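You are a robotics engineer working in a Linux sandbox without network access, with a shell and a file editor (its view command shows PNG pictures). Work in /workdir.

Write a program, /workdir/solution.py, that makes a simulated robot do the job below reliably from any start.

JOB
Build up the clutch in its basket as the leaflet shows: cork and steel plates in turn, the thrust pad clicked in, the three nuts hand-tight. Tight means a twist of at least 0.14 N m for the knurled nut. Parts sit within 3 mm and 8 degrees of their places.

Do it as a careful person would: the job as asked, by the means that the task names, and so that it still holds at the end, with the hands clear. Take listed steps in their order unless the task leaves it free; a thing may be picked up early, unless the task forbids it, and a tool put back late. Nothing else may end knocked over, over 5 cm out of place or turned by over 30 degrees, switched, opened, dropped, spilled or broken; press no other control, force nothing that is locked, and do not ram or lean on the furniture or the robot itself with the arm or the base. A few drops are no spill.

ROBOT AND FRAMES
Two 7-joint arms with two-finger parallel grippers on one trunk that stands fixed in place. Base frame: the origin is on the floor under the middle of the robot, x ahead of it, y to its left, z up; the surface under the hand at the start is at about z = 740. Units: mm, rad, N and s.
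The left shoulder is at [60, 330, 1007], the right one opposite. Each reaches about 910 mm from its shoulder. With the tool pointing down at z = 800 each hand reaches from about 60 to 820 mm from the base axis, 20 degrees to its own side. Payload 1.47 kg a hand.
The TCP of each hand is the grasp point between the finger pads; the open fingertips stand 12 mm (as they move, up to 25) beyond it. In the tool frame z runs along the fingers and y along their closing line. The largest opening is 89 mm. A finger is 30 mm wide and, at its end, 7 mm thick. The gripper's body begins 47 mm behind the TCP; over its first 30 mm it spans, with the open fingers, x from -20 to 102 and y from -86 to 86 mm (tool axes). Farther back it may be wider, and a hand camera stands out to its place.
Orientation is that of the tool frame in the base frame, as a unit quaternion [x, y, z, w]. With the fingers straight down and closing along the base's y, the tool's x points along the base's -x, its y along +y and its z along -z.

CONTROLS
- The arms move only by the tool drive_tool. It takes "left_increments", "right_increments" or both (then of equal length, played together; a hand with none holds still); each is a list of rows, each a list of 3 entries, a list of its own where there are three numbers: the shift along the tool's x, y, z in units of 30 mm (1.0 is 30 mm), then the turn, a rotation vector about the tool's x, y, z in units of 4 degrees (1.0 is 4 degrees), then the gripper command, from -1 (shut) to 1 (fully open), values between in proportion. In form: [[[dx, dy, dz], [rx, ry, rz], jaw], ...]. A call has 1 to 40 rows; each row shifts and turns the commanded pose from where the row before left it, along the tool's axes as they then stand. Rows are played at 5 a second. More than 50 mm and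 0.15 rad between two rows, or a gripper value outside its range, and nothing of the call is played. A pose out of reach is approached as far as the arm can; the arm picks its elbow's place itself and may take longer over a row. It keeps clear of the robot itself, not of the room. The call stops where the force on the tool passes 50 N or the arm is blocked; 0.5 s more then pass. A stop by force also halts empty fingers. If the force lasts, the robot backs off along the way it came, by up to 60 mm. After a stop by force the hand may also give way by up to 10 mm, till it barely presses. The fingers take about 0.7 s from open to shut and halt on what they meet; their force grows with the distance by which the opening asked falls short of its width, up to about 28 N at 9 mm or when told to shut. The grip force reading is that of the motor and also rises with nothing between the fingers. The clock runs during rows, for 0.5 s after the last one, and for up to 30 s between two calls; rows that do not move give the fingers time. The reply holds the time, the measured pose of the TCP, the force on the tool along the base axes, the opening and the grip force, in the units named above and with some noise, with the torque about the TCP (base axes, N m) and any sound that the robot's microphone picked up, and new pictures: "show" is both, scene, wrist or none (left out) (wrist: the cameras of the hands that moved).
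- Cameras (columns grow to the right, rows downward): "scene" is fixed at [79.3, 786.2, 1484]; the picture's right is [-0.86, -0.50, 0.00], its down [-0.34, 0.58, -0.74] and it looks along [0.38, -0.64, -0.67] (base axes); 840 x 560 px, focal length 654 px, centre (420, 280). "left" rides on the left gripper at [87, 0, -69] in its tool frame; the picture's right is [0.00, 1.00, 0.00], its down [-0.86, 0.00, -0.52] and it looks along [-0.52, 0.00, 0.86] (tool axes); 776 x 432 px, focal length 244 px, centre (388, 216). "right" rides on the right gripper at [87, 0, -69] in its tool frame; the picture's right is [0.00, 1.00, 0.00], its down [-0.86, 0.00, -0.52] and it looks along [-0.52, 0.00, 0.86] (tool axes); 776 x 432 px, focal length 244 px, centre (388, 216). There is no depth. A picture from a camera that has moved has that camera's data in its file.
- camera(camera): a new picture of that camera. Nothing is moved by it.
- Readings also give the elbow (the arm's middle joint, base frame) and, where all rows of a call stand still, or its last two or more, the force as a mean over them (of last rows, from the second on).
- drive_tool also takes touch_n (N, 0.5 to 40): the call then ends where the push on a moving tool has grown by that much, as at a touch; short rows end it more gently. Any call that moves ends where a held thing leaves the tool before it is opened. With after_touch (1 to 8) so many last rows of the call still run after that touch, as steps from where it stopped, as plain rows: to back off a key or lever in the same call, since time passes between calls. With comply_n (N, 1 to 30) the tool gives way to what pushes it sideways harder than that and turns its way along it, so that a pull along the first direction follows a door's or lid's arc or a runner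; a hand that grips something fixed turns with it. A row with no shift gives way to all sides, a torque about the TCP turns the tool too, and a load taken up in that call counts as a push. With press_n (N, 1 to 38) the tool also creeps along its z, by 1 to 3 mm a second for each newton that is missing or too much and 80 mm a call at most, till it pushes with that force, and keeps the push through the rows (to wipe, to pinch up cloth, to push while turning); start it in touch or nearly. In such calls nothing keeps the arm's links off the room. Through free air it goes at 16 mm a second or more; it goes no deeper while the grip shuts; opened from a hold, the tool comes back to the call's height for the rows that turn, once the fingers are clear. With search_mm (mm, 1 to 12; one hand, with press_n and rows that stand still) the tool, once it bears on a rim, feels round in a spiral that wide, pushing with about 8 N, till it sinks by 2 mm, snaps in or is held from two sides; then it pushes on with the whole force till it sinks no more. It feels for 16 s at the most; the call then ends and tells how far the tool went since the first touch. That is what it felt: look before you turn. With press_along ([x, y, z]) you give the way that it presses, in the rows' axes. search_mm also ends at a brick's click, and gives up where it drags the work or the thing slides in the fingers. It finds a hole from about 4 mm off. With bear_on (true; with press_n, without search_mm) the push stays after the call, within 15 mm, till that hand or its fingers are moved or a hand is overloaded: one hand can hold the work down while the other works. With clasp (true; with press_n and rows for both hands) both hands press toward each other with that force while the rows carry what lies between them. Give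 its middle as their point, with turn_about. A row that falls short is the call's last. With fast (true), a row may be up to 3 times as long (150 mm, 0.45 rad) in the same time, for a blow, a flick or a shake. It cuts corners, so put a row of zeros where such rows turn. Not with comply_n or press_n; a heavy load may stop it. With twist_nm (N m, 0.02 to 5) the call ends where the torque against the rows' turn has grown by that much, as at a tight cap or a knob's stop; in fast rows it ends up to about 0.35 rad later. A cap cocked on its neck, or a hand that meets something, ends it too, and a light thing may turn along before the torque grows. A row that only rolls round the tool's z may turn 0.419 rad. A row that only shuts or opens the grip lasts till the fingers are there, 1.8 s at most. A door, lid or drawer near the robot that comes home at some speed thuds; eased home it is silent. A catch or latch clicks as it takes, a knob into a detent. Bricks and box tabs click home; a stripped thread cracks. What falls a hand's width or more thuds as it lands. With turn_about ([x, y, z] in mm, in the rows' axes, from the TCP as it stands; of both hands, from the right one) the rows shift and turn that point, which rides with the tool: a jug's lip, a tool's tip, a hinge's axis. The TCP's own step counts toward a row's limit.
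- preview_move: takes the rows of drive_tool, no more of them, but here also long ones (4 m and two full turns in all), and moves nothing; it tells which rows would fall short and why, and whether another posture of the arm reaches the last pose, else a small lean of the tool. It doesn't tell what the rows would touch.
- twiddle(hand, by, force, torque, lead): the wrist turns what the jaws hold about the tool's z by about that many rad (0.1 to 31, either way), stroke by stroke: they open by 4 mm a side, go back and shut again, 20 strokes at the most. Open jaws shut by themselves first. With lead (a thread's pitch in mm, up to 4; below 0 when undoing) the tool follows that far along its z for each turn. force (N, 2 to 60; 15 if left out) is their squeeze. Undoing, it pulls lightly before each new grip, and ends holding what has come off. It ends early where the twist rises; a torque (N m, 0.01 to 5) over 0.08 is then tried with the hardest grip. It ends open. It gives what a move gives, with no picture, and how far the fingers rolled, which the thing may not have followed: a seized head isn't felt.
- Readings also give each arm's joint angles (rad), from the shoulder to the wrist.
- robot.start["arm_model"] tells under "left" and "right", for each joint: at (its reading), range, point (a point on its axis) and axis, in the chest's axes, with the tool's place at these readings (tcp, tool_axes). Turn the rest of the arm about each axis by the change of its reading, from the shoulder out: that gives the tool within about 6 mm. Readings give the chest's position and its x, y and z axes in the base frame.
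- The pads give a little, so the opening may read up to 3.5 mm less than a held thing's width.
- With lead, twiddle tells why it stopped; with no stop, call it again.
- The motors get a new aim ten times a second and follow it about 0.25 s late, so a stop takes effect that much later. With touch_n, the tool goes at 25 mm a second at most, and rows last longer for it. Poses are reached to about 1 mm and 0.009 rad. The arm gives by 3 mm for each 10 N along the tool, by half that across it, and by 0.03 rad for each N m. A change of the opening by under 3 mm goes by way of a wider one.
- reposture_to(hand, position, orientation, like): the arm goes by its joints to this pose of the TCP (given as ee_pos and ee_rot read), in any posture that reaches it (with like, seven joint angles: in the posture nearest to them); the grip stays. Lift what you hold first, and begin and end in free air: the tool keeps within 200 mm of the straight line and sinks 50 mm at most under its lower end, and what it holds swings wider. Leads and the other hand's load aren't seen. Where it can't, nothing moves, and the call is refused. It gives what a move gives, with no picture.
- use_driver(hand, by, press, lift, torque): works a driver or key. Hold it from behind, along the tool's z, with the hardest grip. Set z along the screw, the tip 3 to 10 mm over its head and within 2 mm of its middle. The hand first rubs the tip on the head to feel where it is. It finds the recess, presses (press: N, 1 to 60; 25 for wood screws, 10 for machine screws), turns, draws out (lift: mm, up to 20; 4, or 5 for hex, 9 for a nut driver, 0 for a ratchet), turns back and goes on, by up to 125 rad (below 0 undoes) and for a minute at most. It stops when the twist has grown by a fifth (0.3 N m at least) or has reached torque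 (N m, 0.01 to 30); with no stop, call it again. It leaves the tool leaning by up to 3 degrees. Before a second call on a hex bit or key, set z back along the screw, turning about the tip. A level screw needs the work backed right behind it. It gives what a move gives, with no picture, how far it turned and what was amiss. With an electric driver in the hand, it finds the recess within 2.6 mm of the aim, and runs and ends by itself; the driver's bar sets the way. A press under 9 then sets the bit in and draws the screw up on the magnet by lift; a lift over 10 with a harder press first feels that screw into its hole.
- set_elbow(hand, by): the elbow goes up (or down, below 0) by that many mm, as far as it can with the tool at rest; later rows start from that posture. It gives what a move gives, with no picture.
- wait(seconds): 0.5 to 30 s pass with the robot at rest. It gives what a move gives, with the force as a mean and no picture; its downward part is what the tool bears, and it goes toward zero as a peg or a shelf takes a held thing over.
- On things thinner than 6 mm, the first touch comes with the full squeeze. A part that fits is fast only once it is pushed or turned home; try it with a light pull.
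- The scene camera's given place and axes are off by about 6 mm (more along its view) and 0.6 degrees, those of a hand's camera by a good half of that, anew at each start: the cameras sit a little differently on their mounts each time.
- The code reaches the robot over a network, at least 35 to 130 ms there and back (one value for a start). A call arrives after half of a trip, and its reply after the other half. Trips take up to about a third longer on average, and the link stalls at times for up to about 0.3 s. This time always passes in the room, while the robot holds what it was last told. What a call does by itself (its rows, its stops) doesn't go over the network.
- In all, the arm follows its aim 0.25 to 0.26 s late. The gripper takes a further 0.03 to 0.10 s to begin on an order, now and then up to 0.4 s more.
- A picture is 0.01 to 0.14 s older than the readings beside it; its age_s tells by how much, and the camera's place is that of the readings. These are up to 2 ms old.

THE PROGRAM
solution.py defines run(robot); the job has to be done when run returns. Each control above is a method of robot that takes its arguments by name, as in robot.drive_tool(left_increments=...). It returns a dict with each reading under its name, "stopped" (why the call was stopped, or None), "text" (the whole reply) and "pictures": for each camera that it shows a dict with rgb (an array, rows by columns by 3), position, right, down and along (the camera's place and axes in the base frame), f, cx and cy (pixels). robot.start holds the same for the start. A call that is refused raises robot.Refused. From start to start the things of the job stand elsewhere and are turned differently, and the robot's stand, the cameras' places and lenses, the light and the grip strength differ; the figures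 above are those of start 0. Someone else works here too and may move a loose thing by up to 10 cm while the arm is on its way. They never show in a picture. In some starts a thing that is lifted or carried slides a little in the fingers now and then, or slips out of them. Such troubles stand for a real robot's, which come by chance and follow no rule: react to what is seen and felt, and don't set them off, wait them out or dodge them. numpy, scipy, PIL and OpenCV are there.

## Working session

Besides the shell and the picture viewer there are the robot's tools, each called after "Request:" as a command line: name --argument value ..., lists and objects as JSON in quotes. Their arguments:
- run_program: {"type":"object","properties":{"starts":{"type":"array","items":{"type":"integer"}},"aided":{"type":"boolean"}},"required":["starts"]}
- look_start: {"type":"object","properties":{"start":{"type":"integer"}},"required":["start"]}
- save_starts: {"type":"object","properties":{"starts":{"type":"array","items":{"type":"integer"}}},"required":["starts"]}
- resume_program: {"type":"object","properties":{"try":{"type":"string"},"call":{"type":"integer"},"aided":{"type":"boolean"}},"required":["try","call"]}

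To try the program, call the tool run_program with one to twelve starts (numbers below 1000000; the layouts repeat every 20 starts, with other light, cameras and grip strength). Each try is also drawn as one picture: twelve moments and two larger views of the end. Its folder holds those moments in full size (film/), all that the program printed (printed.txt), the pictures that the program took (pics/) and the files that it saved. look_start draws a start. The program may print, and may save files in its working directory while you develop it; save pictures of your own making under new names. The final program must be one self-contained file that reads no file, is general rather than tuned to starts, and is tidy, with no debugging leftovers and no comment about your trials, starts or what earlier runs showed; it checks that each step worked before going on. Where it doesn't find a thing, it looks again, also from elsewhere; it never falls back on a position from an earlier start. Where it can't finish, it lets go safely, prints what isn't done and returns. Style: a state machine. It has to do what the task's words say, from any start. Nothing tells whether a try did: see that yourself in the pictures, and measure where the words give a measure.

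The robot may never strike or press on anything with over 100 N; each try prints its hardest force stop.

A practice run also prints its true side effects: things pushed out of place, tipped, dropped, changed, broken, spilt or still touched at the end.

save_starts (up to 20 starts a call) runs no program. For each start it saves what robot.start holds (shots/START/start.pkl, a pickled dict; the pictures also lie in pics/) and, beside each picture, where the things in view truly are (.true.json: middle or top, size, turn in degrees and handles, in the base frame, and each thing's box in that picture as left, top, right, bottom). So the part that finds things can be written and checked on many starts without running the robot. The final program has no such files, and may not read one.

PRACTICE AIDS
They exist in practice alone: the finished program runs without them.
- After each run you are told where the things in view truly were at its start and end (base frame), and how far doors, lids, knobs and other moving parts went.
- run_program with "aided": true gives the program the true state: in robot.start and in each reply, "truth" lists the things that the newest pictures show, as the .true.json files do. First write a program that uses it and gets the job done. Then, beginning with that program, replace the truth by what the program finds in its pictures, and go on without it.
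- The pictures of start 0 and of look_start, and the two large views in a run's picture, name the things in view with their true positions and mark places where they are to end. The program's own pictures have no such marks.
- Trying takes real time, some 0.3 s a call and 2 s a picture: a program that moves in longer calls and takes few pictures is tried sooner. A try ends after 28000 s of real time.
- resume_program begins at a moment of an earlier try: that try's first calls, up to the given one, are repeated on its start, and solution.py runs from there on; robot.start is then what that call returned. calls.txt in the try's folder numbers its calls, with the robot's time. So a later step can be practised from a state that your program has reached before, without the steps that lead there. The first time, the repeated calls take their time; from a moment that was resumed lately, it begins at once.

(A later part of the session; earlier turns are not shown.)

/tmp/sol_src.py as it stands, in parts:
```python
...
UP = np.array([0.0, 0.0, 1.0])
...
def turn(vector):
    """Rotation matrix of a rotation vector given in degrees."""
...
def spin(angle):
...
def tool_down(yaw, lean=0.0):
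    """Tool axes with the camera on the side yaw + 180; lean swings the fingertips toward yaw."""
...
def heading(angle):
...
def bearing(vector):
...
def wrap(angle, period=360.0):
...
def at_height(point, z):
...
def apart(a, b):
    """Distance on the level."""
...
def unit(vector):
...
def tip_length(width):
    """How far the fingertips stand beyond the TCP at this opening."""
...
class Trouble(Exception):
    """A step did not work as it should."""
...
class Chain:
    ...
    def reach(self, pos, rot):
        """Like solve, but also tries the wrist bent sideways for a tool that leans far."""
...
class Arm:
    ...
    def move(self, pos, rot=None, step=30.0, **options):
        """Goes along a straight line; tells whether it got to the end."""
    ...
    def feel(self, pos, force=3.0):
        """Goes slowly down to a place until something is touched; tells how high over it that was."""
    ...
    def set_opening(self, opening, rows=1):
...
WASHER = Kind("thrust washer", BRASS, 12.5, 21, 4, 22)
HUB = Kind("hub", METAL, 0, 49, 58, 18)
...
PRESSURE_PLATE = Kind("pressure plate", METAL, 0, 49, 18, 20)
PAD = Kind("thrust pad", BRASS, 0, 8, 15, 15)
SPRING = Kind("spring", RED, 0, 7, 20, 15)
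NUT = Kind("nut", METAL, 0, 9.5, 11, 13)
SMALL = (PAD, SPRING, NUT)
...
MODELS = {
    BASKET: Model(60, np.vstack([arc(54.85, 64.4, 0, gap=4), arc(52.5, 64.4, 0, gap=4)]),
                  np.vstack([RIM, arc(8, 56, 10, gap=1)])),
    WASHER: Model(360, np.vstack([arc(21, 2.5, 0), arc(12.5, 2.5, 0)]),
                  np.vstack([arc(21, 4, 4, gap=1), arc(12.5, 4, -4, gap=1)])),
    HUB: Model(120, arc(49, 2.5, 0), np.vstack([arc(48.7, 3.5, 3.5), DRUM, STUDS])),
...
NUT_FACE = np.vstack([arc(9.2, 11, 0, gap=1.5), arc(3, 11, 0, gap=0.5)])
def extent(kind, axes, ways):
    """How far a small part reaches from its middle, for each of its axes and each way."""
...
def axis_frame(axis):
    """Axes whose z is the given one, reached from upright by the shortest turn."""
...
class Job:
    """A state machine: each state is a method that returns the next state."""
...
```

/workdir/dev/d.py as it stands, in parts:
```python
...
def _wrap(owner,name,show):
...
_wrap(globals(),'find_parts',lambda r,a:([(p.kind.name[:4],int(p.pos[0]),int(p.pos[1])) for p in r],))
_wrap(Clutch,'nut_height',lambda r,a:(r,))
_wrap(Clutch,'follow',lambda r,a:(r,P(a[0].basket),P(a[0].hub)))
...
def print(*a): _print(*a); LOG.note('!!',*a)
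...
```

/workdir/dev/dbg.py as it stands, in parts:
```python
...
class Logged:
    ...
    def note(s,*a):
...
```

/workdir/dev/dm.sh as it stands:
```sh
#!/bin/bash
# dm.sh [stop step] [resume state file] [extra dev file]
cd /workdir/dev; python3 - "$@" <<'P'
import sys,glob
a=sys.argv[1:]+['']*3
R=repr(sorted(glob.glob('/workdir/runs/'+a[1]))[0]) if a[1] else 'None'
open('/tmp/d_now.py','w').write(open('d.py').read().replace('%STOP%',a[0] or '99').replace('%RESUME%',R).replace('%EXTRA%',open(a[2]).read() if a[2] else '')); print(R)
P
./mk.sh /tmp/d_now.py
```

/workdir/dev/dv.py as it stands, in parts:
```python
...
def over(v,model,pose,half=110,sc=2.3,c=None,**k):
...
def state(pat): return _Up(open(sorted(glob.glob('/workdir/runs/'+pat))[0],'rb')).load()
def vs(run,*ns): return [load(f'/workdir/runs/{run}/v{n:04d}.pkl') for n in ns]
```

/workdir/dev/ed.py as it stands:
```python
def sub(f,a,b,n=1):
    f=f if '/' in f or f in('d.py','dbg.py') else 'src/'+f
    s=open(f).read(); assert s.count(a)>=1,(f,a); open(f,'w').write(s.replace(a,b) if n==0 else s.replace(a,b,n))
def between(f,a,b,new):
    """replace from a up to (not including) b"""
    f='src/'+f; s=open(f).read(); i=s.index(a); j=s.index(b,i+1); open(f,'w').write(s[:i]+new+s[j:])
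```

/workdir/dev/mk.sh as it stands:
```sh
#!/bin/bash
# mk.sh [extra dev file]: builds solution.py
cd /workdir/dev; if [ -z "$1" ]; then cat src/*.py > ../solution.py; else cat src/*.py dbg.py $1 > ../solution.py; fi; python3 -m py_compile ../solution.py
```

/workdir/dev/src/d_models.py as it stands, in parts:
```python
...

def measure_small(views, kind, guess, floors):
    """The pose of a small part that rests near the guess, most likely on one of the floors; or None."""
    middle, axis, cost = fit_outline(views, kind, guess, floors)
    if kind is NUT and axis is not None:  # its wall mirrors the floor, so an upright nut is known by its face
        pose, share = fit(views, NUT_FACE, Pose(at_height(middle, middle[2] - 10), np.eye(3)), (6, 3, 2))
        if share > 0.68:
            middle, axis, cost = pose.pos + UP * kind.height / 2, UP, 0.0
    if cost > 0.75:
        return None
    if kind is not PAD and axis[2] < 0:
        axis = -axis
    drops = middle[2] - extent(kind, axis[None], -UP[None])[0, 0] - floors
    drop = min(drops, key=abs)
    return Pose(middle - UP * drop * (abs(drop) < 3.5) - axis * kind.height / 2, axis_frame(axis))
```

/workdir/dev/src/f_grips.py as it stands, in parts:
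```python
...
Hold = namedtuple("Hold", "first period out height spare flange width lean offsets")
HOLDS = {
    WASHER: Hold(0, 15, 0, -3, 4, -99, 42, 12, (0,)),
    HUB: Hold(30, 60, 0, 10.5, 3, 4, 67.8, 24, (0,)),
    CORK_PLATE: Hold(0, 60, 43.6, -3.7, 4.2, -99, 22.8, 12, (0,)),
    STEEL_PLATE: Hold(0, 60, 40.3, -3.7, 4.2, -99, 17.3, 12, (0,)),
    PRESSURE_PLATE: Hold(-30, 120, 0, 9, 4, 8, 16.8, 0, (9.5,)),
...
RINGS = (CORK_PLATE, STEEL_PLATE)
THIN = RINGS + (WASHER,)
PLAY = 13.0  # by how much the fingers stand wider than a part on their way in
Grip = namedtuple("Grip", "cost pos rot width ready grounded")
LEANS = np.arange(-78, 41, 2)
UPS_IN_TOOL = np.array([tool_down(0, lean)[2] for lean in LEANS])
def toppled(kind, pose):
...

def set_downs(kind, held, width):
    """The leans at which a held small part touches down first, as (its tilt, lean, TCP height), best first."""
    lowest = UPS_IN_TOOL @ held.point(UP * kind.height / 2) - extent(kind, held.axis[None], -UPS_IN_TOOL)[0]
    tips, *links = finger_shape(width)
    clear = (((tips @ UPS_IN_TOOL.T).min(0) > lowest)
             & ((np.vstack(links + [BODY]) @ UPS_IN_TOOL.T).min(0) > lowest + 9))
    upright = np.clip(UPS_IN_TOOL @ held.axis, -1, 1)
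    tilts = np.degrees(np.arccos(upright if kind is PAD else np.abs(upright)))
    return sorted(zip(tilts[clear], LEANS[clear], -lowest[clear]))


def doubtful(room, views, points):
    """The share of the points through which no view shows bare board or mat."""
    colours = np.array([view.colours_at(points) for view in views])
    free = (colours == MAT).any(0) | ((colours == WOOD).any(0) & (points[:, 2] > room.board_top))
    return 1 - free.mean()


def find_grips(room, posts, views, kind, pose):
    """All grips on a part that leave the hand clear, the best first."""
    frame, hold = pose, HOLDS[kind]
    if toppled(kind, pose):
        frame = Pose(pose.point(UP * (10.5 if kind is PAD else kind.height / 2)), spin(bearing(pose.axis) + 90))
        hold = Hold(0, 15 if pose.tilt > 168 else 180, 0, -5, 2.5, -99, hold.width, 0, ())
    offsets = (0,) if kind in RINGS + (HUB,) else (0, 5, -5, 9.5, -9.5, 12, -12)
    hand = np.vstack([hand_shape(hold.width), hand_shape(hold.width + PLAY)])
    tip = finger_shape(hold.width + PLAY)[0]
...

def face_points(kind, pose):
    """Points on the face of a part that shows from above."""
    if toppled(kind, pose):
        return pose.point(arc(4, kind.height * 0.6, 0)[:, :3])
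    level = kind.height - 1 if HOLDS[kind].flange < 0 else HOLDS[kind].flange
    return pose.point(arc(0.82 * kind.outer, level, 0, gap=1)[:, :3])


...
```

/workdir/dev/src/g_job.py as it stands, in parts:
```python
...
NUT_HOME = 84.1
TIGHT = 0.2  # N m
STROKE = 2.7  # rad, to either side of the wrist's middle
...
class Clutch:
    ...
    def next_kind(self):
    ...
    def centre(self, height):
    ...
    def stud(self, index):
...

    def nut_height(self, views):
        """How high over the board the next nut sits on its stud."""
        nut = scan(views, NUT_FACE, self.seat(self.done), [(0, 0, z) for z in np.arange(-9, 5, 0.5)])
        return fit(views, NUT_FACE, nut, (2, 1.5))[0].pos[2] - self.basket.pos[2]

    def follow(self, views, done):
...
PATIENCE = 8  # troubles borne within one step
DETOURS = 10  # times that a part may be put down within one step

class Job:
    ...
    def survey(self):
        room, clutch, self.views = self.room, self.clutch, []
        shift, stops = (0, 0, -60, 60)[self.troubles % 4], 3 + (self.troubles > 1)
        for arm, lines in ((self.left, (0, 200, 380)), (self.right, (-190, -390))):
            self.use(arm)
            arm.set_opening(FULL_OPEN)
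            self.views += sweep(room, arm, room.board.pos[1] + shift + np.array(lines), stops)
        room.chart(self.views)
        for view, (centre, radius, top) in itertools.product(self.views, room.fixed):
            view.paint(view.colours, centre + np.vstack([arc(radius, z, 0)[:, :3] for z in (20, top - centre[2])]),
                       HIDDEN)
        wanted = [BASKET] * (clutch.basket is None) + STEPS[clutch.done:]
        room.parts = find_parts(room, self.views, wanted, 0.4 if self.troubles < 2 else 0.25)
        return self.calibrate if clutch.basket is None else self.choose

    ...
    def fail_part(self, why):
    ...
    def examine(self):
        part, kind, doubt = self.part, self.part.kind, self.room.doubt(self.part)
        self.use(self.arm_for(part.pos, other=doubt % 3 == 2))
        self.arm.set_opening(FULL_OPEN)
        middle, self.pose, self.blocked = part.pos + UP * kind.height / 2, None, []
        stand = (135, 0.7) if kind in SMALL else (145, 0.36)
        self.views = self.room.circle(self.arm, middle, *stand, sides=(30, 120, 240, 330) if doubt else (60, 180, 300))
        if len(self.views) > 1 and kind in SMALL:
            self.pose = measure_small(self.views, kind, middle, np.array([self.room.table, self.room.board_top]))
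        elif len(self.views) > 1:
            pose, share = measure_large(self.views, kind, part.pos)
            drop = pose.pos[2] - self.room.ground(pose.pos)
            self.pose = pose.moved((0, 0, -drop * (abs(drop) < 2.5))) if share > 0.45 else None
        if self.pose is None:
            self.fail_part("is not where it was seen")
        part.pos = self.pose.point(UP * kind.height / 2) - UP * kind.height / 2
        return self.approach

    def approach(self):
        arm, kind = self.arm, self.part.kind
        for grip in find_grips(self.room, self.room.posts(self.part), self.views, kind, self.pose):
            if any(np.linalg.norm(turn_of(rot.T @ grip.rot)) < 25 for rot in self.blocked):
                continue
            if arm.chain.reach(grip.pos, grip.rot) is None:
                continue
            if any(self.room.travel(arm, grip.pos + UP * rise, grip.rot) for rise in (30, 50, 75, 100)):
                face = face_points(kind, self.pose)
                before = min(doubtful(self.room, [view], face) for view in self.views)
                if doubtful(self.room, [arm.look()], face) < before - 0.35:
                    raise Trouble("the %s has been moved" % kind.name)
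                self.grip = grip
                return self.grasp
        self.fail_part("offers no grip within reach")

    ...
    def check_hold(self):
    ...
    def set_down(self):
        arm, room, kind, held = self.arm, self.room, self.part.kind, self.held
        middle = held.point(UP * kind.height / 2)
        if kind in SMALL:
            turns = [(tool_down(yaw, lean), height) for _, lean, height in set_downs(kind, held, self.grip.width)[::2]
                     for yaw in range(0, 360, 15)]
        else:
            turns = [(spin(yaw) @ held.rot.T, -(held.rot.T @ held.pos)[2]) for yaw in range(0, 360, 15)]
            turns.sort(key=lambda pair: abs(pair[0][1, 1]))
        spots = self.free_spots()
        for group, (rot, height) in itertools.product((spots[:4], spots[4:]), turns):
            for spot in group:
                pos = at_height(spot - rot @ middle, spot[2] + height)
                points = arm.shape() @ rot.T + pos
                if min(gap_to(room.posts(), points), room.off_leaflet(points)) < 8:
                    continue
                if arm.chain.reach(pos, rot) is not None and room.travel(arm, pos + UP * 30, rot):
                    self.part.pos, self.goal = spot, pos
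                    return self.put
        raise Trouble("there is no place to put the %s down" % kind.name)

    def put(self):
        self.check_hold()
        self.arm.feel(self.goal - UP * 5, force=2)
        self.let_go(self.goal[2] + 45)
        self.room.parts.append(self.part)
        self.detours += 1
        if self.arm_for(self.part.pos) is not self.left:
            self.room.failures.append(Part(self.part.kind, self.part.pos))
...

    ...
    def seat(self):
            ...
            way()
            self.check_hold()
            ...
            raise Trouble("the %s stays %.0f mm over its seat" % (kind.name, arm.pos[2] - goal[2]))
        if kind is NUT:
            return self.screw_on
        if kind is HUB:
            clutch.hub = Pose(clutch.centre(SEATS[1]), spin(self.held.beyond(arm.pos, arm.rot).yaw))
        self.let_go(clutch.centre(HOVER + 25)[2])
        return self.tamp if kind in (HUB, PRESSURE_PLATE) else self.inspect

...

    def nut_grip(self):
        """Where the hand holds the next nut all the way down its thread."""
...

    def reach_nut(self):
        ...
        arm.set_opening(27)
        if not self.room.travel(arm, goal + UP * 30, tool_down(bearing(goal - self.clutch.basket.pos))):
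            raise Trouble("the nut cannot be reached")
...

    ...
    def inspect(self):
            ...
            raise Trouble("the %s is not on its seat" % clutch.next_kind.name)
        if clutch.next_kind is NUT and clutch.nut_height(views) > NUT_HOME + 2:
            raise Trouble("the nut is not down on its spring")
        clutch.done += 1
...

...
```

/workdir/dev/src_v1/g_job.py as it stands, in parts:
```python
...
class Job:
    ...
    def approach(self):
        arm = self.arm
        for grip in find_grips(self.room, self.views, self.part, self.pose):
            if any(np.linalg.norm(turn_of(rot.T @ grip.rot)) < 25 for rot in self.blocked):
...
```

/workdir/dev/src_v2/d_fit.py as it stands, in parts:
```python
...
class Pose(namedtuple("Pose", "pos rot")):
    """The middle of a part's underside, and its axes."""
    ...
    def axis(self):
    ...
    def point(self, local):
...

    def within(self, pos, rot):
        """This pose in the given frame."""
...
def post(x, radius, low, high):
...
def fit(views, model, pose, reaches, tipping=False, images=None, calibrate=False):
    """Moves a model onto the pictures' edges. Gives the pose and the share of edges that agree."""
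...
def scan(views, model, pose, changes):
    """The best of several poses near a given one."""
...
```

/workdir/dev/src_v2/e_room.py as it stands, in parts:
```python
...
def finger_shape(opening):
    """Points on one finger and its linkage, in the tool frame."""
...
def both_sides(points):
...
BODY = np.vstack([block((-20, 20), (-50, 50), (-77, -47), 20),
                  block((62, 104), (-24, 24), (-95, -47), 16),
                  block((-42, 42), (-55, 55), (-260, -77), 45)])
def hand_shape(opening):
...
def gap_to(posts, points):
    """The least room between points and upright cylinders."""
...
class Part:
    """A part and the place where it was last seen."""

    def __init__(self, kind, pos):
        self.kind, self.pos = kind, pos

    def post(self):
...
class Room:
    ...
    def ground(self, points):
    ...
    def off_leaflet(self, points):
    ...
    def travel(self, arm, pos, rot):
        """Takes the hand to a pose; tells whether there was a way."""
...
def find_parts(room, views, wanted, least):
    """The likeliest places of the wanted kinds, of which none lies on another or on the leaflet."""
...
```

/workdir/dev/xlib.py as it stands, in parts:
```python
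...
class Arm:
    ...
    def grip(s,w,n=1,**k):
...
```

```bash
cd /workdir/dev; rm -rf src_v3; cp -r src src_v3; cat > e.py <<'P'
from ed import *
# ---- parts know which way up they are
sub('e_room.py','''    """A part and the place where it was last seen."""

    def __init__(self, kind, pos):
        self.kind, self.pos = kind, pos
''','''    """A part, the place where it was last seen and, for a nut that has been tried, the way its top faces."""

    def __init__(self, kind, pos):
        self.kind, self.pos, self.top = kind, pos, None

    @property
    def sided(self):
        return self.kind is PAD or self.top is not None
''')
sub('d_fit.py','''    def within(self, pos, rot):''','''    def reversed(self, height):
        """The same place taken up, but with top and underside exchanged."""
        return Pose(self.point(UP * height), self.rot @ turn([180, 0, 0]))

    def within(self, pos, rot):''')
between('f_grips.py','def set_downs','def doubtful','''def set_downs(part, held, width):
    """The leans at which a held small part touches down first, as (cost, lean, TCP height), best first."""
    kind = part.kind
    lowest = UPS_IN_TOOL @ held.point(UP * kind.height / 2) - extent(kind, held.axis[None], -UPS_IN_TOOL)[0]
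    tips, *links = finger_shape(width)
    clear = (((tips @ UPS_IN_TOOL.T).min(0) > lowest)
             & ((np.vstack(links + [BODY]) @ UPS_IN_TOOL.T).min(0) > lowest + 9))
    upright = np.clip(UPS_IN_TOOL @ held.axis, -1, 1)
    tilts = np.degrees(np.arccos(upright if part.sided else np.abs(upright)))
    costs = tilts + 1.5 * np.abs(wrap(tilts, 90)) + 0.1 * np.abs(LEANS)
    return sorted(zip(costs[clear], LEANS[clear], -lowest[clear]))


''')
between('f_grips.py','def find_grips','def face_points','''def holds_on(kind, pose):
    """The holds that a part offers as it lies, each with the frame that it is given in."""
    if not toppled(kind, pose):
        return [(pose, HOLDS[kind])]
    level = spin(bearing(pose.axis))
    across = Hold(90, 15 if pose.tilt > 168 else 180, 0, -5, 2.5, -99, HOLDS[kind].width, 0, ())
    holds = [(Pose(pose.point(UP * (10.5 if kind is PAD else kind.height / 2)), level), across)]
    if abs(pose.tilt - 90) < 15:
        holds.append((Pose(pose.point(UP * kind.height / 2), level), across._replace(first=0, width=kind.height)))
    return holds


def stances(kind, hold):
    """The ways to set the hand to a hold: closing line, side of the camera, lean and sideways offset."""
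    offsets = (0,) if kind in RINGS + (HUB,) else (0, 5, 9.5, 12) + (-5, -9.5, -12) * (hold.period > 15)
    leans = (0, 12, -12, 24, -24, 36, -36) + (-46, -54) * (kind in RINGS + SMALL)
    return itertools.product(range(hold.first, hold.first + 360, hold.period), (90, -90), leans, offsets)


def find_grips(room, views, part, pose):
    """All grips on a part that leave the hand clear, the best first."""
    kind, grips = part.kind, []
    posts = [post for post in room.posts(part) if apart(post.centre, pose.pos) < 250]
    for frame, hold in holds_on(kind, pose):
        hand = np.vstack([hand_shape(hold.width), hand_shape(hold.width + PLAY)])
        tip = finger_shape(hold.width + PLAY)[0]
        tips = both_sides(tip[tip[:, 2] == tip[:, 2].max()])
        for angle, side, lean, offset in stances(kind, hold):
            by_corners = kind in RINGS and lean < -40  # the only way to get hold of a plate that lies flat
            rot = frame.rot @ tool_down(angle + side, lean)
            pos = (frame.point(heading(angle) * hold.out + UP * hold.height)
                   - rot @ (-15 if by_corners else offset * np.sign(side), 0, tip_length(hold.width)))
            points = hand @ rot.T + pos
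            sunk = (room.ground(points) + 0.5 - points[:, 2]).max()
            lift = max(0, sunk, hold.flange + 1 - ((points - frame.pos) @ frame.axis).min())
            grounded = kind in THIN and sunk > 1
            if lift > hold.spare + grounded or (kind in RINGS and grounded != by_corners):
                continue
            pos, points = pos + lift * frame.axis, points + lift * frame.axis
            gap = min(gap_to(posts, points), room.off_leaflet(points) + 3)
            if gap < 0:
                continue
            ready = abs(lean) <= hold.lean and offset in hold.offsets
            cost = hold.offsets.index(offset) + abs(lean) if ready else 20 + abs(offset) / 6
            cost += abs(lean) / 4 + max(0, 8 - gap)
            if kind not in (HUB, PRESSURE_PLATE):
                cost += 150 * doubtful(room, views, tips @ rot.T + pos)
            if kind in THIN:
                cost += 8 * abs(rot[:, 1] @ room.board.rot[:, 1]) + 3 * lift
            if kind in SMALL and not ready:
                ways = set_downs(part, pose.within(pos, rot), hold.width)
                cost += ways[0][0] if ways else math.inf
            if cost < math.inf:
                grips.append(Grip(cost, pos, rot, hold.width, ready, grounded))
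    return sorted(grips, key=lambda grip: grip.cost)


''')
g='g_job.py'
sub(g,'find_grips(self.room, self.room.posts(self.part), self.views, kind, self.pose)','find_grips(self.room, self.views, self.part, self.pose)')
sub(g,'''            turns = [(tool_down(yaw, lean), height) for _, lean, height in set_downs(kind, held, self.grip.width)[::2]
                     for yaw in range(0, 360, 15)]''','''            ways = set_downs(self.part, held, self.grip.width)[::2]
            turns = [(tool_down(yaw, lean), height) for _, lean, height in ways for yaw in range(0, 360, 15)]''')
sub(g,'''            self.fail_part("is not where it was seen")
''','''            self.fail_part("is not where it was seen")
        if part.sided and kind is NUT and self.pose.axis @ part.top < 0:
            self.pose = self.pose.reversed(kind.height)
''')
sub(g,'''        self.arm.feel(self.goal - UP * 5, force=2)
''','''        self.arm.feel(self.goal - UP * 5, force=2)
        if self.part.sided:
            self.part.top = self.arm.rot @ self.held.axis
''')
sub(g,'''        room.parts = find_parts(room, self.views, wanted, 0.4 if self.troubles < 2 else 0.25)
''','''        known, room.parts = room.parts, find_parts(room, self.views, wanted, 0.4 if self.troubles < 2 else 0.25)
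        for part, old in itertools.product(room.parts, known):
            if part.kind is old.kind and apart(part.pos, old.pos) < 30:
                part.top = old.top
''')
sub(g,'''        if kind is NUT:
            return self.screw_on
        if kind is HUB:''','''        if kind is NUT:
            return self.try_thread
        if kind is HUB:''')
sub(g,'return self.tamp if kind in (HUB, PRESSURE_PLATE) else self.inspect','return self.inspect if kind is SPRING else self.tamp')
sub(g,'''    def nut_grip(self):''','''    def try_thread(self):
        """The thread takes a nut one way up only; the other way it slides on down, and has to be turned over."""
        arm = self.left
        arm.feel(self.goal - UP * 6, force=3)
        self.check_hold()
        if arm.pos[2] > self.goal[2] - 3.5:
            return self.screw_on
        self.held, self.part.top = self.held.reversed(NUT.height), -UP
        self.grip = self.grip._replace(ready=False)
        arm.move(at_height(arm.aim, self.goal[2] + 25), step=5)
        return self.set_down

    def nut_grip(self):''')
sub(g,'''        if not self.room.travel(arm, goal + UP * 30, tool_down(bearing(goal - self.clutch.basket.pos))):''',
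'''        if not any(self.room.travel(arm, goal + UP * 30, tool_down(yaw)) for yaw in (180, 90, 270, 0)):''')
sub(g,'TIGHT = 0.2 ','TIGHT = 0.17 ')
sub(g,'DETOURS = 10 ','DETOURS = 14 ')
sub(g,'''    def nut_height(self, views):
        """How high over the board the next nut sits on its stud."""
        nut = scan(views, NUT_FACE, self.seat(self.done), [(0, 0, z) for z in np.arange(-9, 5, 0.5)])
        return fit(views, NUT_FACE, nut, (2, 1.5))[0].pos[2] - self.basket.pos[2]
''','''    def is_down(self, views):
        """Tells whether a washer lies down on the floor, and a nut on its spring."""
        seat = self.seat(self.done)
        if self.next_kind is WASHER:
            washer, _ = fit(views, MODELS[WASHER].edges, seat, (6, 3, 2, 1.5), tipping=True)
            return washer.pos[2] < seat.pos[2] + 1.5 or washer.tilt < 3.5
        if self.next_kind is NUT:
            nut = scan(views, NUT_FACE, seat, [(0, 0, z) for z in np.arange(-9, 5, 0.5)])
            return fit(views, NUT_FACE, nut, (2, 1.5))[0].pos[2] < self.centre(NUT_HOME + 2)[2]
        return True
''')
sub(g,'''        if clutch.next_kind is NUT and clutch.nut_height(views) > NUT_HOME + 2:
            raise Trouble("the nut is not down on its spring")''','''        if not clutch.is_down(views):
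            raise Trouble("the %s is not all the way down" % clutch.next_kind.name)''')
sub('d.py',"_wrap(Clutch,'nut_height',lambda r,a:(r,))","_wrap(Clutch,'is_down',lambda r,a:(r,))")
P
python3 e.py; ./mk.sh; python3 lint.py | grep -v "^unused [a-z]* in\|LOG"
cat > q.py <<'P'
from dv import *
j=state('023_start118/st0642_approach.pk'); V=vs('023_start118',636,638,642); room=j.room; B=j.clutch.basket.pos
room.parts=[]
for kind,zc in ((PAD,8),(NUT,9.5),(SPRING,7)):
  for r in (72,78,84,92,100):
    out=[]
    for a in (0,30,45,60,90):
      res=''
      for az in (180,270,0,90):
        mid=B+heading(az)*r+UP*(zc+(10 if r<78 else 0)); ax=heading(az+a); part=Part(kind,mid)
        pose=Pose(mid-ax*kind.height/2,axis_frame(ax))
        G=find_grips(room,V,part,pose); G=[g for g in G if j.left.chain.reach(g.pos,g.rot) is not None]
        res+=str(min(9,len(G)))
      out.append(res)
    print(kind.name,r,out)
P
time python3 q.py
```

```text
unused globals {'run'}
unused methods {'__init__'}
undefined self. set()
long []
thrust pad 72 ['9999', '9999', '0000', '6929', '9999']
thrust pad 78 ['9999', '8868', '0000', '0646', '9999']
thrust pad 84 ['9999', '9999', '9669', '6969', '9999']
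thrust pad 92 ['9999', '9999', '9999', '9999', '9999']
thrust pad 100 ['9999', '9999', '9999', '9999', '9999']
nut 72 ['9999', '9949', '0000', '6929', '9999']
nut 78 ['9999', '9949', '8688', '0949', '9999']
nut 84 ['9999', '9989', '9999', '9969', '9999']
nut 92 ['9999', '9999', '9999', '9999', '9999']
nut 100 ['9999', '9999', '9999', '9999', '9999']
spring 72 ['9999', '6626', '0000', '2606', '9999']
spring 78 ['9999', '4444', '0000', '0444', '9999']
spring 84 ['9999', '9869', '0000', '2969', '9999']
spring 92 ['9999', '9989', '9999', '9989', '9999']
spring 100 ['9999', '9999', '9999', '9999', '9999']
real	0m53.575s
user	0m53.019s
sys	0m0.131s
```

```bash
cd /workdir/dev; cat > e.py <<'P'
from ed import *
sub('f_grips.py','''    if abs(pose.tilt - 90) < 15:
        holds.append((Pose(pose.point(UP * kind.height / 2), level), across._replace(first=0, width=kind.height)))
''','''    if abs(pose.tilt - 90) < 15:  # for a part that is hemmed in: by its ends, or askew
        middle = Pose(pose.point(UP * kind.height / 2), level)
        holds += [(middle, across._replace(first=0, width=kind.height)),
                  (middle, across._replace(first=45, period=90, width=18))]
''')
P
python3 e.py; sed -i 's/for r in (72,78,84,92,100)/for r in (72,80)/' q.py; python3 q.py; sed -n 1,60p /workdir/runs/023_start103/printed.txt; grep -a "^# == choose" /workdir/runs/023_start114/log.txt | tr '\n' ' ' | sed 's/# == choose step//g'
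```

```text
thrust pad 72 ['9999', '9999', '9999', '9999', '9999']
thrust pad 80 ['9999', '9999', '9999', '9999', '9999']
nut 72 ['9999', '9989', '9999', '9999', '9999']
nut 80 ['9999', '9999', '9999', '9999', '9999']
spring 72 ['9999', '9969', '9999', '9999', '9999']
spring 80 ['9999', '9999', '9999', '9999', '9999']
Trouble: the left arm was stopped on its way
Trouble: the pressure plate has slipped out of the fingers
The clutch is built up.
 0 call 79   1 call 117   2 call 171   3 call 211   4 call 251   5 call 289   6 call 332   7 call 369   7 call 397   8 call 438   9 call 473   9 call 498   10 call 539   10 call 565   11 call 611   12 call 645   13 call 683   14 call 723   15 call 819   16 call 918   17 call 1019  
```

```bash
cd /workdir/dev; cat > xc.py <<'P'
# scenario tries: skip to the nuts, lay rings flat, drop things
TMAX=1900
_ch=Job.choose; _carry=Job.carry; _fs=Job.free_spots; N={'flat':set(),'drop':set(),'pos':None}
FLAT=START in (140,144); RNG=np.random.default_rng(START)
def choose(self):
    if self.clutch.done==(4 if FLAT else 2): self.clutch.done=14
    if N['pos'] is not None:
        self.part=min((p for p in self.room.parts if p.kind is self.clutch.next_kind),key=lambda p:apart(p.pos,N['pos'])); N['pos']=None; return self.examine
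    return _ch(self)
def carry(self):
    d=self.clutch.done
    if FLAT and d in (2,3) and d not in N['flat']: N['force']=True; N['flat'].add(d); return self.set_down
    if not FLAT and d>=14 and d not in N['drop']:
        N['drop'].add(d); arm=self.arm; B=self.clutch.basket.pos
        pos=B+unit(at_height(arm.aim,B[2])-B)*RNG.uniform(75,95)+UP*125
        if self.room.travel(arm,pos,arm.aim_rot):
            LOG.note('DROP',pos); arm.set_opening(40); arm.set_opening(0,rows=3); raise Trouble('dropped on purpose')
    return _carry(self)
def free_spots(self):
    if N.pop('force',None):
        s=[s.pos for s in self.stands if s.kind is HUB]; N['pos']=s[0]; return s
    return _fs(self)
Job.carry=carry; Job.free_spots=free_spots; Job.choose=choose
P
./dm.sh 99 '' xc.py
```

```text
None
```

Request:
run_program --starts '[140,144,149,153]' --aided true

```text
start 140: the program ran to its end; ended at 1084 s after 765 calls; force stops 0; side effects: none; picture: runs/024_start140/film.png
truly, at the start (base frame, mm): clutch basket middle [550.0, 70.0, 784.0], turned -90.0 degrees; thrust washer middle [608.0, 170.0, 762.0], turned -90.0 degrees; clutch hub middle [398.0, 70.0, 781.0], turned -70.0 degrees; cork plate middle [415.0, 260.0, 761.0], turned -60.0 degrees; steel plate middle [415.0, -120.0, 761.0], turned -78.0 degrees; cork plate middle [565.0, 260.0, 761.0], turned -63.0 degrees; steel plate middle [565.0, -120.0, 761.0], turned -107.0 degrees; cork plate middle [415.0, 400.0, 761.0], turned -57.0 degrees; steel plate middle [565.0, -260.0, 761.0], turned -40.0 degrees; cork plate middle [565.0, 400.0, 761.0], turned -61.0 degrees; pressure plate middle [352.0, -258.0, 761.0], turned 90.0 degrees; clutch spring middle [319.0, 208.0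, 750.0], turned 61.0 degrees; clutch spring middle [302.0, 162.0, 750.0], turned 92.0 degrees; clutch spring middle [684.0, 306.0, 750.0], turned -84.0 degrees; thrust pad middle [562.0, -18.0, 759.0], turned -122.0 degrees; knurled nut middle [668.0, -25.0, 745.0], turned 133.0 degrees
truly, at the end (base frame, mm): clutch basket middle [550.0, 70.0, 784.0], turned -90.0 degrees; clutch hub middle [550.0, 70.0, 819.0], turned -89.0 degrees; cork plate middle [415.0, 260.0, 761.0], turned -60.0 degrees; steel plate middle [550.0, 71.0, 797.0], turned -29.0 degrees; cork plate middle [565.0, 260.0, 761.0], turned -63.0 degrees; steel plate middle [565.0, -120.0, 761.0], turned -107.0 degrees; cork plate middle [550.0, 70.0, 794.0], turned -150.0 degrees; steel plate middle [565.0, -260.0, 761.0], turned -40.0 degrees; cork plate middle [565.0, 400.0, 761.0], turned -61.0 degrees; pressure plate middle [352.0, -258.0, 761.0], turned 90.0 degrees; clutch spring middle [319.0, 208.0, 750.0], turned 61.0 degrees; clutch spring middle [302.0, 162.0, 750.0], turned 92.0 degrees; clutch spring middle [684.0, 306.0, 750.0], turned -84.0 degrees; thrust pad middle [562.0, -18.0, 759.0], turned -122.0 degrees; knurled nut middle [447.0, -96.0, 757.0], turned 145.0 degrees; knurled nut middle [550.0, 91.0, 842.0], turned -45.0 degrees
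Trouble: the left arm was stopped on its way
Trouble: the left arm was stopped on its way
Trouble: the nut is not between the fingers
Trouble: the nut is not between the fingers
Trouble: the nut is not between the fingers
Trouble: the nut is not between the fingers
Trouble: the nut is not between the fingers
Trouble: the nut is not between the fingers
Trouble: the nut is not between the fingers
Trouble: the nut is not between the fingers
Not fitted: nut

start 144: the program ran to its end; ended at 1063 s after 836 calls; force stops 0; side effects: none; picture: runs/024_start144/film.png
truly, at the start (base frame, mm): clutch basket middle [550.0, 170.0, 784.0], turned -90.0 degrees; thrust washer middle [608.0, 270.0, 762.0], turned -90.0 degrees; clutch hub middle [398.0, 170.0, 781.0], turned -70.0 degrees; cork plate middle [415.0, 360.0, 761.0], turned -60.0 degrees; steel plate middle [415.0, -20.0, 761.0], turned -78.0 degrees; cork plate middle [565.0, 360.0, 761.0], turned -63.0 degrees; steel plate middle [565.0, -20.0, 761.0], turned -107.0 degrees; cork plate middle [415.0, 500.0, 761.0], turned -57.0 degrees; steel plate middle [565.0, -160.0, 761.0], turned -40.0 degrees; cork plate middle [565.0, 500.0, 761.0], turned -61.0 degrees; pressure plate middle [423.0, -200.0, 764.0], turned -3.0 degrees; clutch spring middle [308.0, 36.0, 750.0], turned 15.0 degrees; clutch spring middle [313.0, 409.0, 750.0], turned -25.0 degrees; clutch spring middle [308.0, 143.0, 750.0], turned -163.0 degrees; thrust pad middle [654.0, 22.0, 747.0], turned 17.0 degrees; knurled nut middle [663.0, 100.0, 745.0], turned -103.0 degrees
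truly, at the end (base frame, mm): clutch basket middle [550.0, 170.0, 784.0], turned -90.0 degrees; clutch hub middle [550.0, 170.0, 819.0], turned -89.0 degrees; cork plate middle [550.0, 170.0, 794.0], turned 151.0 degrees; steel plate middle [550.0, 170.0, 797.0], turned 150.0 degrees; cork plate middle [565.0, 360.0, 761.0], turned -63.0 degrees; steel plate middle [565.0, -20.0, 761.0], turned -107.0 degrees; cork plate middle [415.0, 500.0, 761.0], turned -57.0 degrees; steel plate middle [565.0, -160.0, 761.0], turned -40.0 degrees; cork plate middle [565.0, 500.0, 761.0], turned -61.0 degrees; pressure plate middle [423.0, -200.0, 764.0], turned -3.0 degrees; clutch spring middle [308.0, 36.0, 750.0], turned 15.0 degrees; clutch spring middle [313.0, 409.0, 750.0], turned -25.0 degrees; clutch spring middle [308.0, 143.0, 750.0], turned -163.0 degrees; thrust pad middle [654.0, 22.0, 747.0], turned 17.0 degrees; knurled nut middle [568.0, 160.0, 842.0], turned 86.0 degrees; knurled nut middle [532.0, 159.0, 842.0], turned 164.0 degrees
Trouble: the left arm was stopped on its way
Trouble: the nut has been moved
The clutch is built up.

start 149: the program ran to its end; ended at 451 s after 327 calls; force stops 0; side effects: none; picture: runs/024_start149/film.png
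truly, at the start (base frame, mm): clutch basket middle [550.0, 120.0, 784.0], turned -90.0 degrees; thrust washer middle [608.0, 220.0, 762.0], turned -90.0 degrees; clutch hub middle [398.0, 120.0, 781.0], turned -70.0 degrees; cork plate middle [415.0, 310.0, 761.0], turned -60.0 degrees; steel plate middle [415.0, -70.0, 761.0], turned -78.0 degrees; cork plate middle [565.0, 310.0, 761.0], turned -63.0 degrees; steel plate middle [565.0, -70.0, 761.0], turned -107.0 degrees; cork plate middle [415.0, 450.0, 761.0], turned -57.0 degrees; steel plate middle [565.0, -210.0, 761.0], turned -40.0 degrees; cork plate middle [565.0, 450.0, 761.0], turned -61.0 degrees; pressure plate middle [415.0, -210.0, 769.0], turned -75.0 degrees; clutch spring middle [654.0, 145.0, 750.0], turned 79.0 degrees; clutch spring middle [315.0, 243.0, 750.0], turned 177.0 degrees; clutch spring middle [656.0, -30.0, 750.0], turned 8.0 degrees; thrust pad middle [637.0, 115.0, 759.0], turned -103.0 degrees; knurled nut middle [557.0, 26.0, 757.0], turned 18.0 degrees
truly, at the end (base frame, mm): clutch basket middle [550.0, 120.0, 784.0], turned -90.0 degrees; clutch hub middle [550.0, 120.0, 819.0], turned -89.0 degrees; cork plate middle [415.0, 310.0, 761.0], turned -60.0 degrees; steel plate middle [415.0, -70.0, 761.0], turned -78.0 degrees; cork plate middle [565.0, 310.0, 761.0], turned -63.0 degrees; steel plate middle [565.0, -70.0, 761.0], turned -107.0 degrees; cork plate middle [415.0, 450.0, 761.0], turned -57.0 degrees; steel plate middle [565.0, -210.0, 761.0], turned -40.0 degrees; cork plate middle [565.0, 450.0, 761.0], turned -61.0 degrees; pressure plate middle [415.0, -210.0, 769.0], turned -75.0 degrees; clutch spring middle [654.0, 145.0, 750.0], turned 79.0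 degrees; clutch spring middle [315.0, 243.0, 750.0], turned 177.0 degrees; clutch spring middle [656.0, -30.0, 750.0], turned 8.0 degrees; thrust pad middle [637.0, 115.0, 759.0], turned -103.0 degrees; knurled nut middle [557.0, 26.0, 757.0], turned 18.0 degrees; knurled nut middle [438.0, 24.0, 757.0], turned -52.0 degrees
Trouble: dropped on purpose
Trouble: the nut is not between the fingers
Trouble: the nut is not between the fingers
Trouble: the nut is not between the fingers
Trouble: the nut is not between the fingers
Trouble: the nut is not between the fingers
Trouble: the nut is not between the fingers
Trouble: the nut is not between the fingers
Trouble: the nut is not between the fingers
Not fitted: nut, nut, nut

start 153: the program ran to its end; ended at 786 s after 676 calls; force stops 0; side effects: none; picture: runs/024_start153/film.png
truly, at the start (base frame, mm): clutch basket middle [500.0, 70.0, 784.0], turned -90.0 degrees; thrust washer middle [558.0, 170.0, 762.0], turned -90.0 degrees; clutch hub middle [348.0, 70.0, 781.0], turned -70.0 degrees; cork plate middle [365.0, 260.0, 761.0], turned -60.0 degrees; steel plate middle [365.0, -120.0, 761.0], turned -78.0 degrees; cork plate middle [515.0, 260.0, 761.0], turned -63.0 degrees; steel plate middle [515.0, -120.0, 761.0], turned -107.0 degrees; cork plate middle [365.0, 400.0, 761.0], turned -57.0 degrees; steel plate middle [515.0, -260.0, 761.0], turned -40.0 degrees; cork plate middle [515.0, 400.0, 761.0], turned -61.0 degrees; pressure plate middle [365.0, -260.0, 769.0], turned -75.0 degrees; clutch spring middle [255.0, 88.0, 750.0], turned -174.0 degrees; clutch spring middle [403.0, -40.0, 762.0], turned 2.0 degrees; clutch spring middle [265.0, 207.0, 750.0], turned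 -152.0 degrees; thrust pad middle [260.0, -142.0, 747.0], turned -100.0 degrees; knurled nut middle [273.0, -217.0, 745.0], turned 76.0 degrees
truly, at the end (base frame, mm): clutch basket middle [500.0, 70.0, 784.0], turned -90.0 degrees; clutch hub middle [500.0, 70.0, 819.0], turned -89.0 degrees; cork plate middle [365.0, 260.0, 761.0], turned -60.0 degrees; steel plate middle [365.0, -120.0, 761.0], turned -78.0 degrees; cork plate middle [515.0, 260.0, 761.0], turned -63.0 degrees; steel plate middle [515.0, -120.0, 761.0], turned -107.0 degrees; cork plate middle [365.0, 400.0, 761.0], turned -57.0 degrees; steel plate middle [515.0, -260.0, 761.0], turned -40.0 degrees; cork plate middle [515.0, 400.0, 761.0], turned -61.0 degrees; pressure plate middle [365.0, -260.0, 769.0], turned -75.0 degrees; clutch spring middle [255.0, 88.0, 750.0], turned -174.0 degrees; clutch spring middle [403.0, -40.0, 762.0], turned 2.0 degrees; clutch spring middle [265.0, 207.0, 750.0], turned -152.0 degrees; thrust pad middle [260.0, -142.0, 747.0], turned -100.0 degrees; knurled nut middle [273.0, -215.0, 745.0], turned 29.0 degrees; knurled nut middle [611.0, -126.0, 749.0], turned -99.0 degrees
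Trouble: the nut offers no grip within reach
Trouble: the nut is not where it was seen
Trouble: the nut is not where it was seen
Trouble: the nut is not where it was seen
Trouble: the nut is not where it was seen
Trouble: the nut is not where it was seen
Trouble: the nut is not where it was seen
Trouble: the nut is not where it was seen
Trouble: the nut is not where it was seen
Not fitted: nut, nut, nut
```

```bash
cd /workdir/dev; for s in 140 144 149 153; do echo "=== $s"; grep -a "^# == \|!!\|measure_small\|DROP\|is_down\|find_parts" /workdir/runs/024_start$s/log.txt | sed -E 's/^# == ([a-z_]*) step ([0-9]*) call ([0-9]*)(.*)/\1@\3\4/; s/^# //; s/measure_small //' | cut -c1-130 | tr '\n' ';' | sed 's/choose@/\n&/g' | cut -c1-1500 | tail -n +4; echo; done
```

```text
=== 140
choose@175 ;examine@175 ;approach@182 ;grasp@184 cost 0.4 ready True grounded False;set_down@193 ;put@194 ;examine@198 ;approach@205 ;grasp@209 cost 44.2 ready False grounded True;set_down@220 ;put@222 ;
choose@226 ;examine@226 ;approach@233 ;grasp@235 cost 0.0 ready True grounded False;carry@245 ;sight_in@247 ;lower@248 ;tamp@254 ;inspect@265 ;is_down True;
choose@270 ;examine@270 ;approach@278 ;grasp@280 cost 2.5 ready True grounded False;set_down@290 ;!! Trouble: the left arm was stopped on its way;recover@291 ;survey@294 ;find_parts [('stee', 564, -121), ('stee', 566, -260), ('stee', 416, -44), ('pres', 348, -258), ('cork', 564, 260), ('cork', 564, 4;examine@327 ;approach@335 ;grasp@337 cost 2.3 ready True grounded False;carry@346 ;sight_in@349 ;lower@350 ;tamp@358 ;inspect@369 ;is_down True;
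choose@374 ;examine@374 ;nut [316.5, -16.1, 739.7] yaw 0.0 tilt 0.0;approach@381 ;grasp@383 cost 0.0 ready True grounded False;carry@392 ;sight_in@394 ;lower@395 ;seat@399 ;try_thread@400 ;screw_on@401 ;inspect@467 ;is_down True;
choose@472 ;examine@472 ;nut [304.9, -60.3, 739.7] yaw 0.0 tilt 0.0;approach@479 ;grasp@481 cost 15.6 ready True grounded False;carry@491 ;sight_in@493 ;lower@494 ;seat@498 ;try_thread@499 ;screw_on@500 ;inspect@564 ;is_down True;
choose@569 ;examine@569 ;nut [668.2, -25.2, 739.7] yaw 0.0 tilt 0.0;approach@579 ;grasp@583 cost 0.0 ready True grounded False;set_down@594 ;put@595 ;
choose@599 ;examine@599 ;nut [413.8, -120.1, 751.7] yaw 0.0 tilt 0.0;approach@607 ;grasp@609 cost 0.0 ready True grounded False;carry@619 ;!! Trouble: the left arm was stopped on its way;recover@621 ;search_clutch@624 ;reach_nut@631 ;screw_on@640 ;!! Trouble: the nut is not between the fingers;recover@640 ;search_clutch@643 ;reach_nut@650 ;screw_on@657 ;!! Trouble: the nut is not between the fingers;recover@657 ;search_clutch@660 ;reach_nut@667 ;screw_on@674 ;!! Trouble: the nut is not between the fingers;recover@674 ;search_clutch@677 ;reach_nut@684 ;screw_on@693 ;!! Trouble: the nut is not between the fingers;recover@693 ;search_clutch@696 ;reach_nut@703 ;screw_on@710 ;!! Trouble: the nut is not between the fingers;recover@710 ;search_clutch@713 ;reach_nut@720 ;screw_on@726 ;!! Trouble: the nut is not between the fingers;recover@726 ;search_clutch@729 ;reach_nut@736 ;screw_on@745 ;!! Trouble: the nut is not between the fingers;recover@745 ;search_clutch@748 ;reach_nut@755 ;screw_on@760 ;!! Trouble: the nut is not between the fingers;give_up@760 ;withdraw@763 ;!! Not fitted: nut;

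=== 144
choose@171 ;examine@171 ;approach@178 ;grasp@180 cost 0.0 ready True grounded False;set_down@190 ;put@191 ;examine@195 ;approach@202 ;grasp@206 cost 44.1 ready False grounded True;set_down@217 ;put@218 ;
choose@222 ;examine@222 ;approach@229 ;grasp@231 cost 0.1 ready True grounded False;carry@242 ;sight_in@244 ;lower@245 ;tamp@252 ;inspect@256 ;is_down True;
choose@261 ;examine@261 ;approach@268 ;grasp@270 cost 2.4 ready True grounded False;set_down@281 ;put@282 ;examine@286 ;approach@293 ;grasp@297 cost 44.2 ready False grounded True;set_down@310 ;!! Trouble: the left arm was stopped on its way;recover@311 ;survey@314 ;find_parts [('stee', 562, -20), ('stee', 402, -15), ('stee', 563, -159), ('pres', 420, -200), ('cork', 564, 499), ('cork', 564, 35;
choose@345 ;examine@345 ;approach@353 ;grasp@355 cost 0.5 ready True grounded False;carry@367 ;sight_in@370 ;lower@371 ;tamp@382 ;inspect@386 ;is_down True;
choose@391 ;examine@391 ;nut [306.3, -35.4, 739.8] yaw 0.0 tilt 0.0;approach@398 ;grasp@400 cost 0.0 ready True grounded False;carry@409 ;sight_in@411 ;lower@412 ;seat@416 ;try_thread@417 ;screw_on@418 ;inspect@479 ;is_down True;
choose@484 ;examine@484 ;nut [463.3, 68.7, 751.8] yaw 0.0 tilt 0.0;approach@491 ;grasp@493 cost 0.0 ready True grounded False;carry@504 ;sight_in@506 ;lower@507 ;seat@512 ;try_thread@513 ;screw_on@514 ;inspect@577 ;is_down True;
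choose@582 ;examine@582 ;nut [663.5, 99.9, 739.8] yaw 0.0 tilt 0.0;approach@594 ;grasp@596 cost 7.9 ready True grounded False;carry@608 ;sight_in@610 ;lower@611 ;seat@615 ;try_thread@616 ;set_down@618 ;put@620 ;
choose@624 ;examine@624 ;nut [416.1, -20.6, 751.8] yaw 0.0 tilt 0.0;approach@631 ;grasp@633 cost 163.8 ready False grounded False;set_down@645 ;put@648 ;
choose@652 ;examine@652 ;nut [417.9, -21.6, 761.6] yaw -72.7 tilt 90.0;approach@661 ;!! Trouble: the nut has been moved;recover@663 ;survey@666 ;find_parts [('nut', 414, -23)];
choose@697 ;examine@697 ;nut [417.9, -21.5, 761.6] yaw -72.7 tilt 90.0;approach@705 ;grasp@707 cost 47.2 ready False grounded False;set_down@720 ;put@724 ;
choose@728 ;examine@728 ;nut [416.1, -22.0, 751.8] yaw 0.0 tilt 0.0;approach@737 ;grasp@739 cost 0.0 ready True grounded False;carry@748 ;sight_in@750 ;lower@751 ;seat@754 ;try_thread@755 ;screw_on@756 ;inspect@817 ;is_down True;
choose@822 ;withdraw@822 ;!! The clutch is built up.;

=== 149
choose@168 ;examine@168 ;nut [304.8, -24.4, 740.0] yaw 0.0 tilt 0.0;approach@175 ;grasp@177 cost 9.4 ready True grounded False;DROP [483.97,81.63,877.33];!! Trouble: dropped on purpose;recover@189 ;search_clutch@192 ;reach_nut@199 ;screw_on@204 ;!! Trouble: the nut is not between the fingers;recover@204 ;search_clutch@207 ;reach_nut@214 ;screw_on@223 ;!! Trouble: the nut is not between the fingers;recover@223 ;search_clutch@226 ;reach_nut@233 ;screw_on@242 ;!! Trouble: the nut is not between the fingers;recover@242 ;search_clutch@245 ;reach_nut@252 ;screw_on@257 ;!! Trouble: the nut is not between the fingers;recover@257 ;search_clutch@260 ;reach_nut@267 ;screw_on@273 ;!! Trouble: the nut is not between the fingers;recover@273 ;search_clutch@276 ;reach_nut@283 ;screw_on@289 ;!! Trouble: the nut is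 not between the fingers;recover@289 ;search_clutch@292 ;reach_nut@299 ;screw_on@305 ;!! Trouble: the nut is not between the fingers;recover@305 ;search_clutch@308 ;reach_nut@315 ;screw_on@323 ;!! Trouble: the nut is not between the fingers;give_up@323 ;withdraw@326 ;!! Not fitted: nut, nut, nut;

=== 153
choose@178 ;examine@178 ;nut [273.3, -216.0, 739.9] yaw 0.0 tilt 0.0;approach@186 ;grasp@188 cost 25.8 ready False grounded False;set_down@198 ;put@201 ;
choose@205 ;examine@205 ;nut [597.5, 15.1, 749.7] yaw -85.1 tilt 90.0;approach@217 ;grasp@221 cost 109.6 ready False grounded False;set_down@231 ;put@234 ;
choose@238 ;examine@238 ;nut [609.2, 11.0, 749.7] yaw -72.7 tilt 90.0;approach@250 ;grasp@253 cost 121.8 ready False grounded False;approach@259 ;!! Trouble: the nut offers no grip within reach;recover@259 ;survey@262 ;find_parts [('nut', 608, -125), ('nut', 271, -218), ('nut', 322, -113)];
choose@295 ;examine@295 ;nut None;!! Trouble: the nut is not where it was seen;recover@303 ;survey@306 ;find_parts [('nut', 607, -128), ('nut', 362, -82), ('nut', 358, -159)];
choose@349 ;examine@349 ;nut None;!! Trouble: the nut is not where it was seen;recover@357 ;survey@360 ;find_parts [('nut', 607, -123), ('nut', 367, -157), ('nut', 551, 26)];
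choose@399 ;examine@399 ;nut None;!! Trouble: the nut is not where it was seen;recover@407 ;survey@410 ;find_parts [('nut', 608, -124), ('nut', 272, -217), ('nut', 498, -158)];
choose@453 ;examine@453 ;nut None;!! Trouble: the nut is not where it was seen;recover@461 ;survey@464 ;find_parts [('nut', 607, -125), ('nut', 273, -217), ('nut', 407, -125)];
choose@507 ;examine@507 ;nut None;!! Trouble: the nut is not where it was seen;recover@515 ;survey@518 ;find_parts [('nut', 609, -127), ('nut', 269, -213), ('nut', 517, -218)];
choose@561 ;examine@561 ;nut None;!! Trouble: the nut is not where it was seen;recover@568 ;survey@571 ;find_parts [('nut', 608, -122), ('nut', 473, -266), ('nut', 521, -77)];
choose@611 ;examine@611 ;nut None;!! Trouble: the nut is not where it was seen;recover@619 ;survey@622 ;find_parts [('nut', 608, -124), ('nut', 272, -217), ('nut', 538, -155)];
choose@665 ;examine@665 ;nut None;!! Trouble: the nut is not where it was seen;give_up@672 ;withdraw@675 ;!! Not fitted: nut, nut, nut;
```

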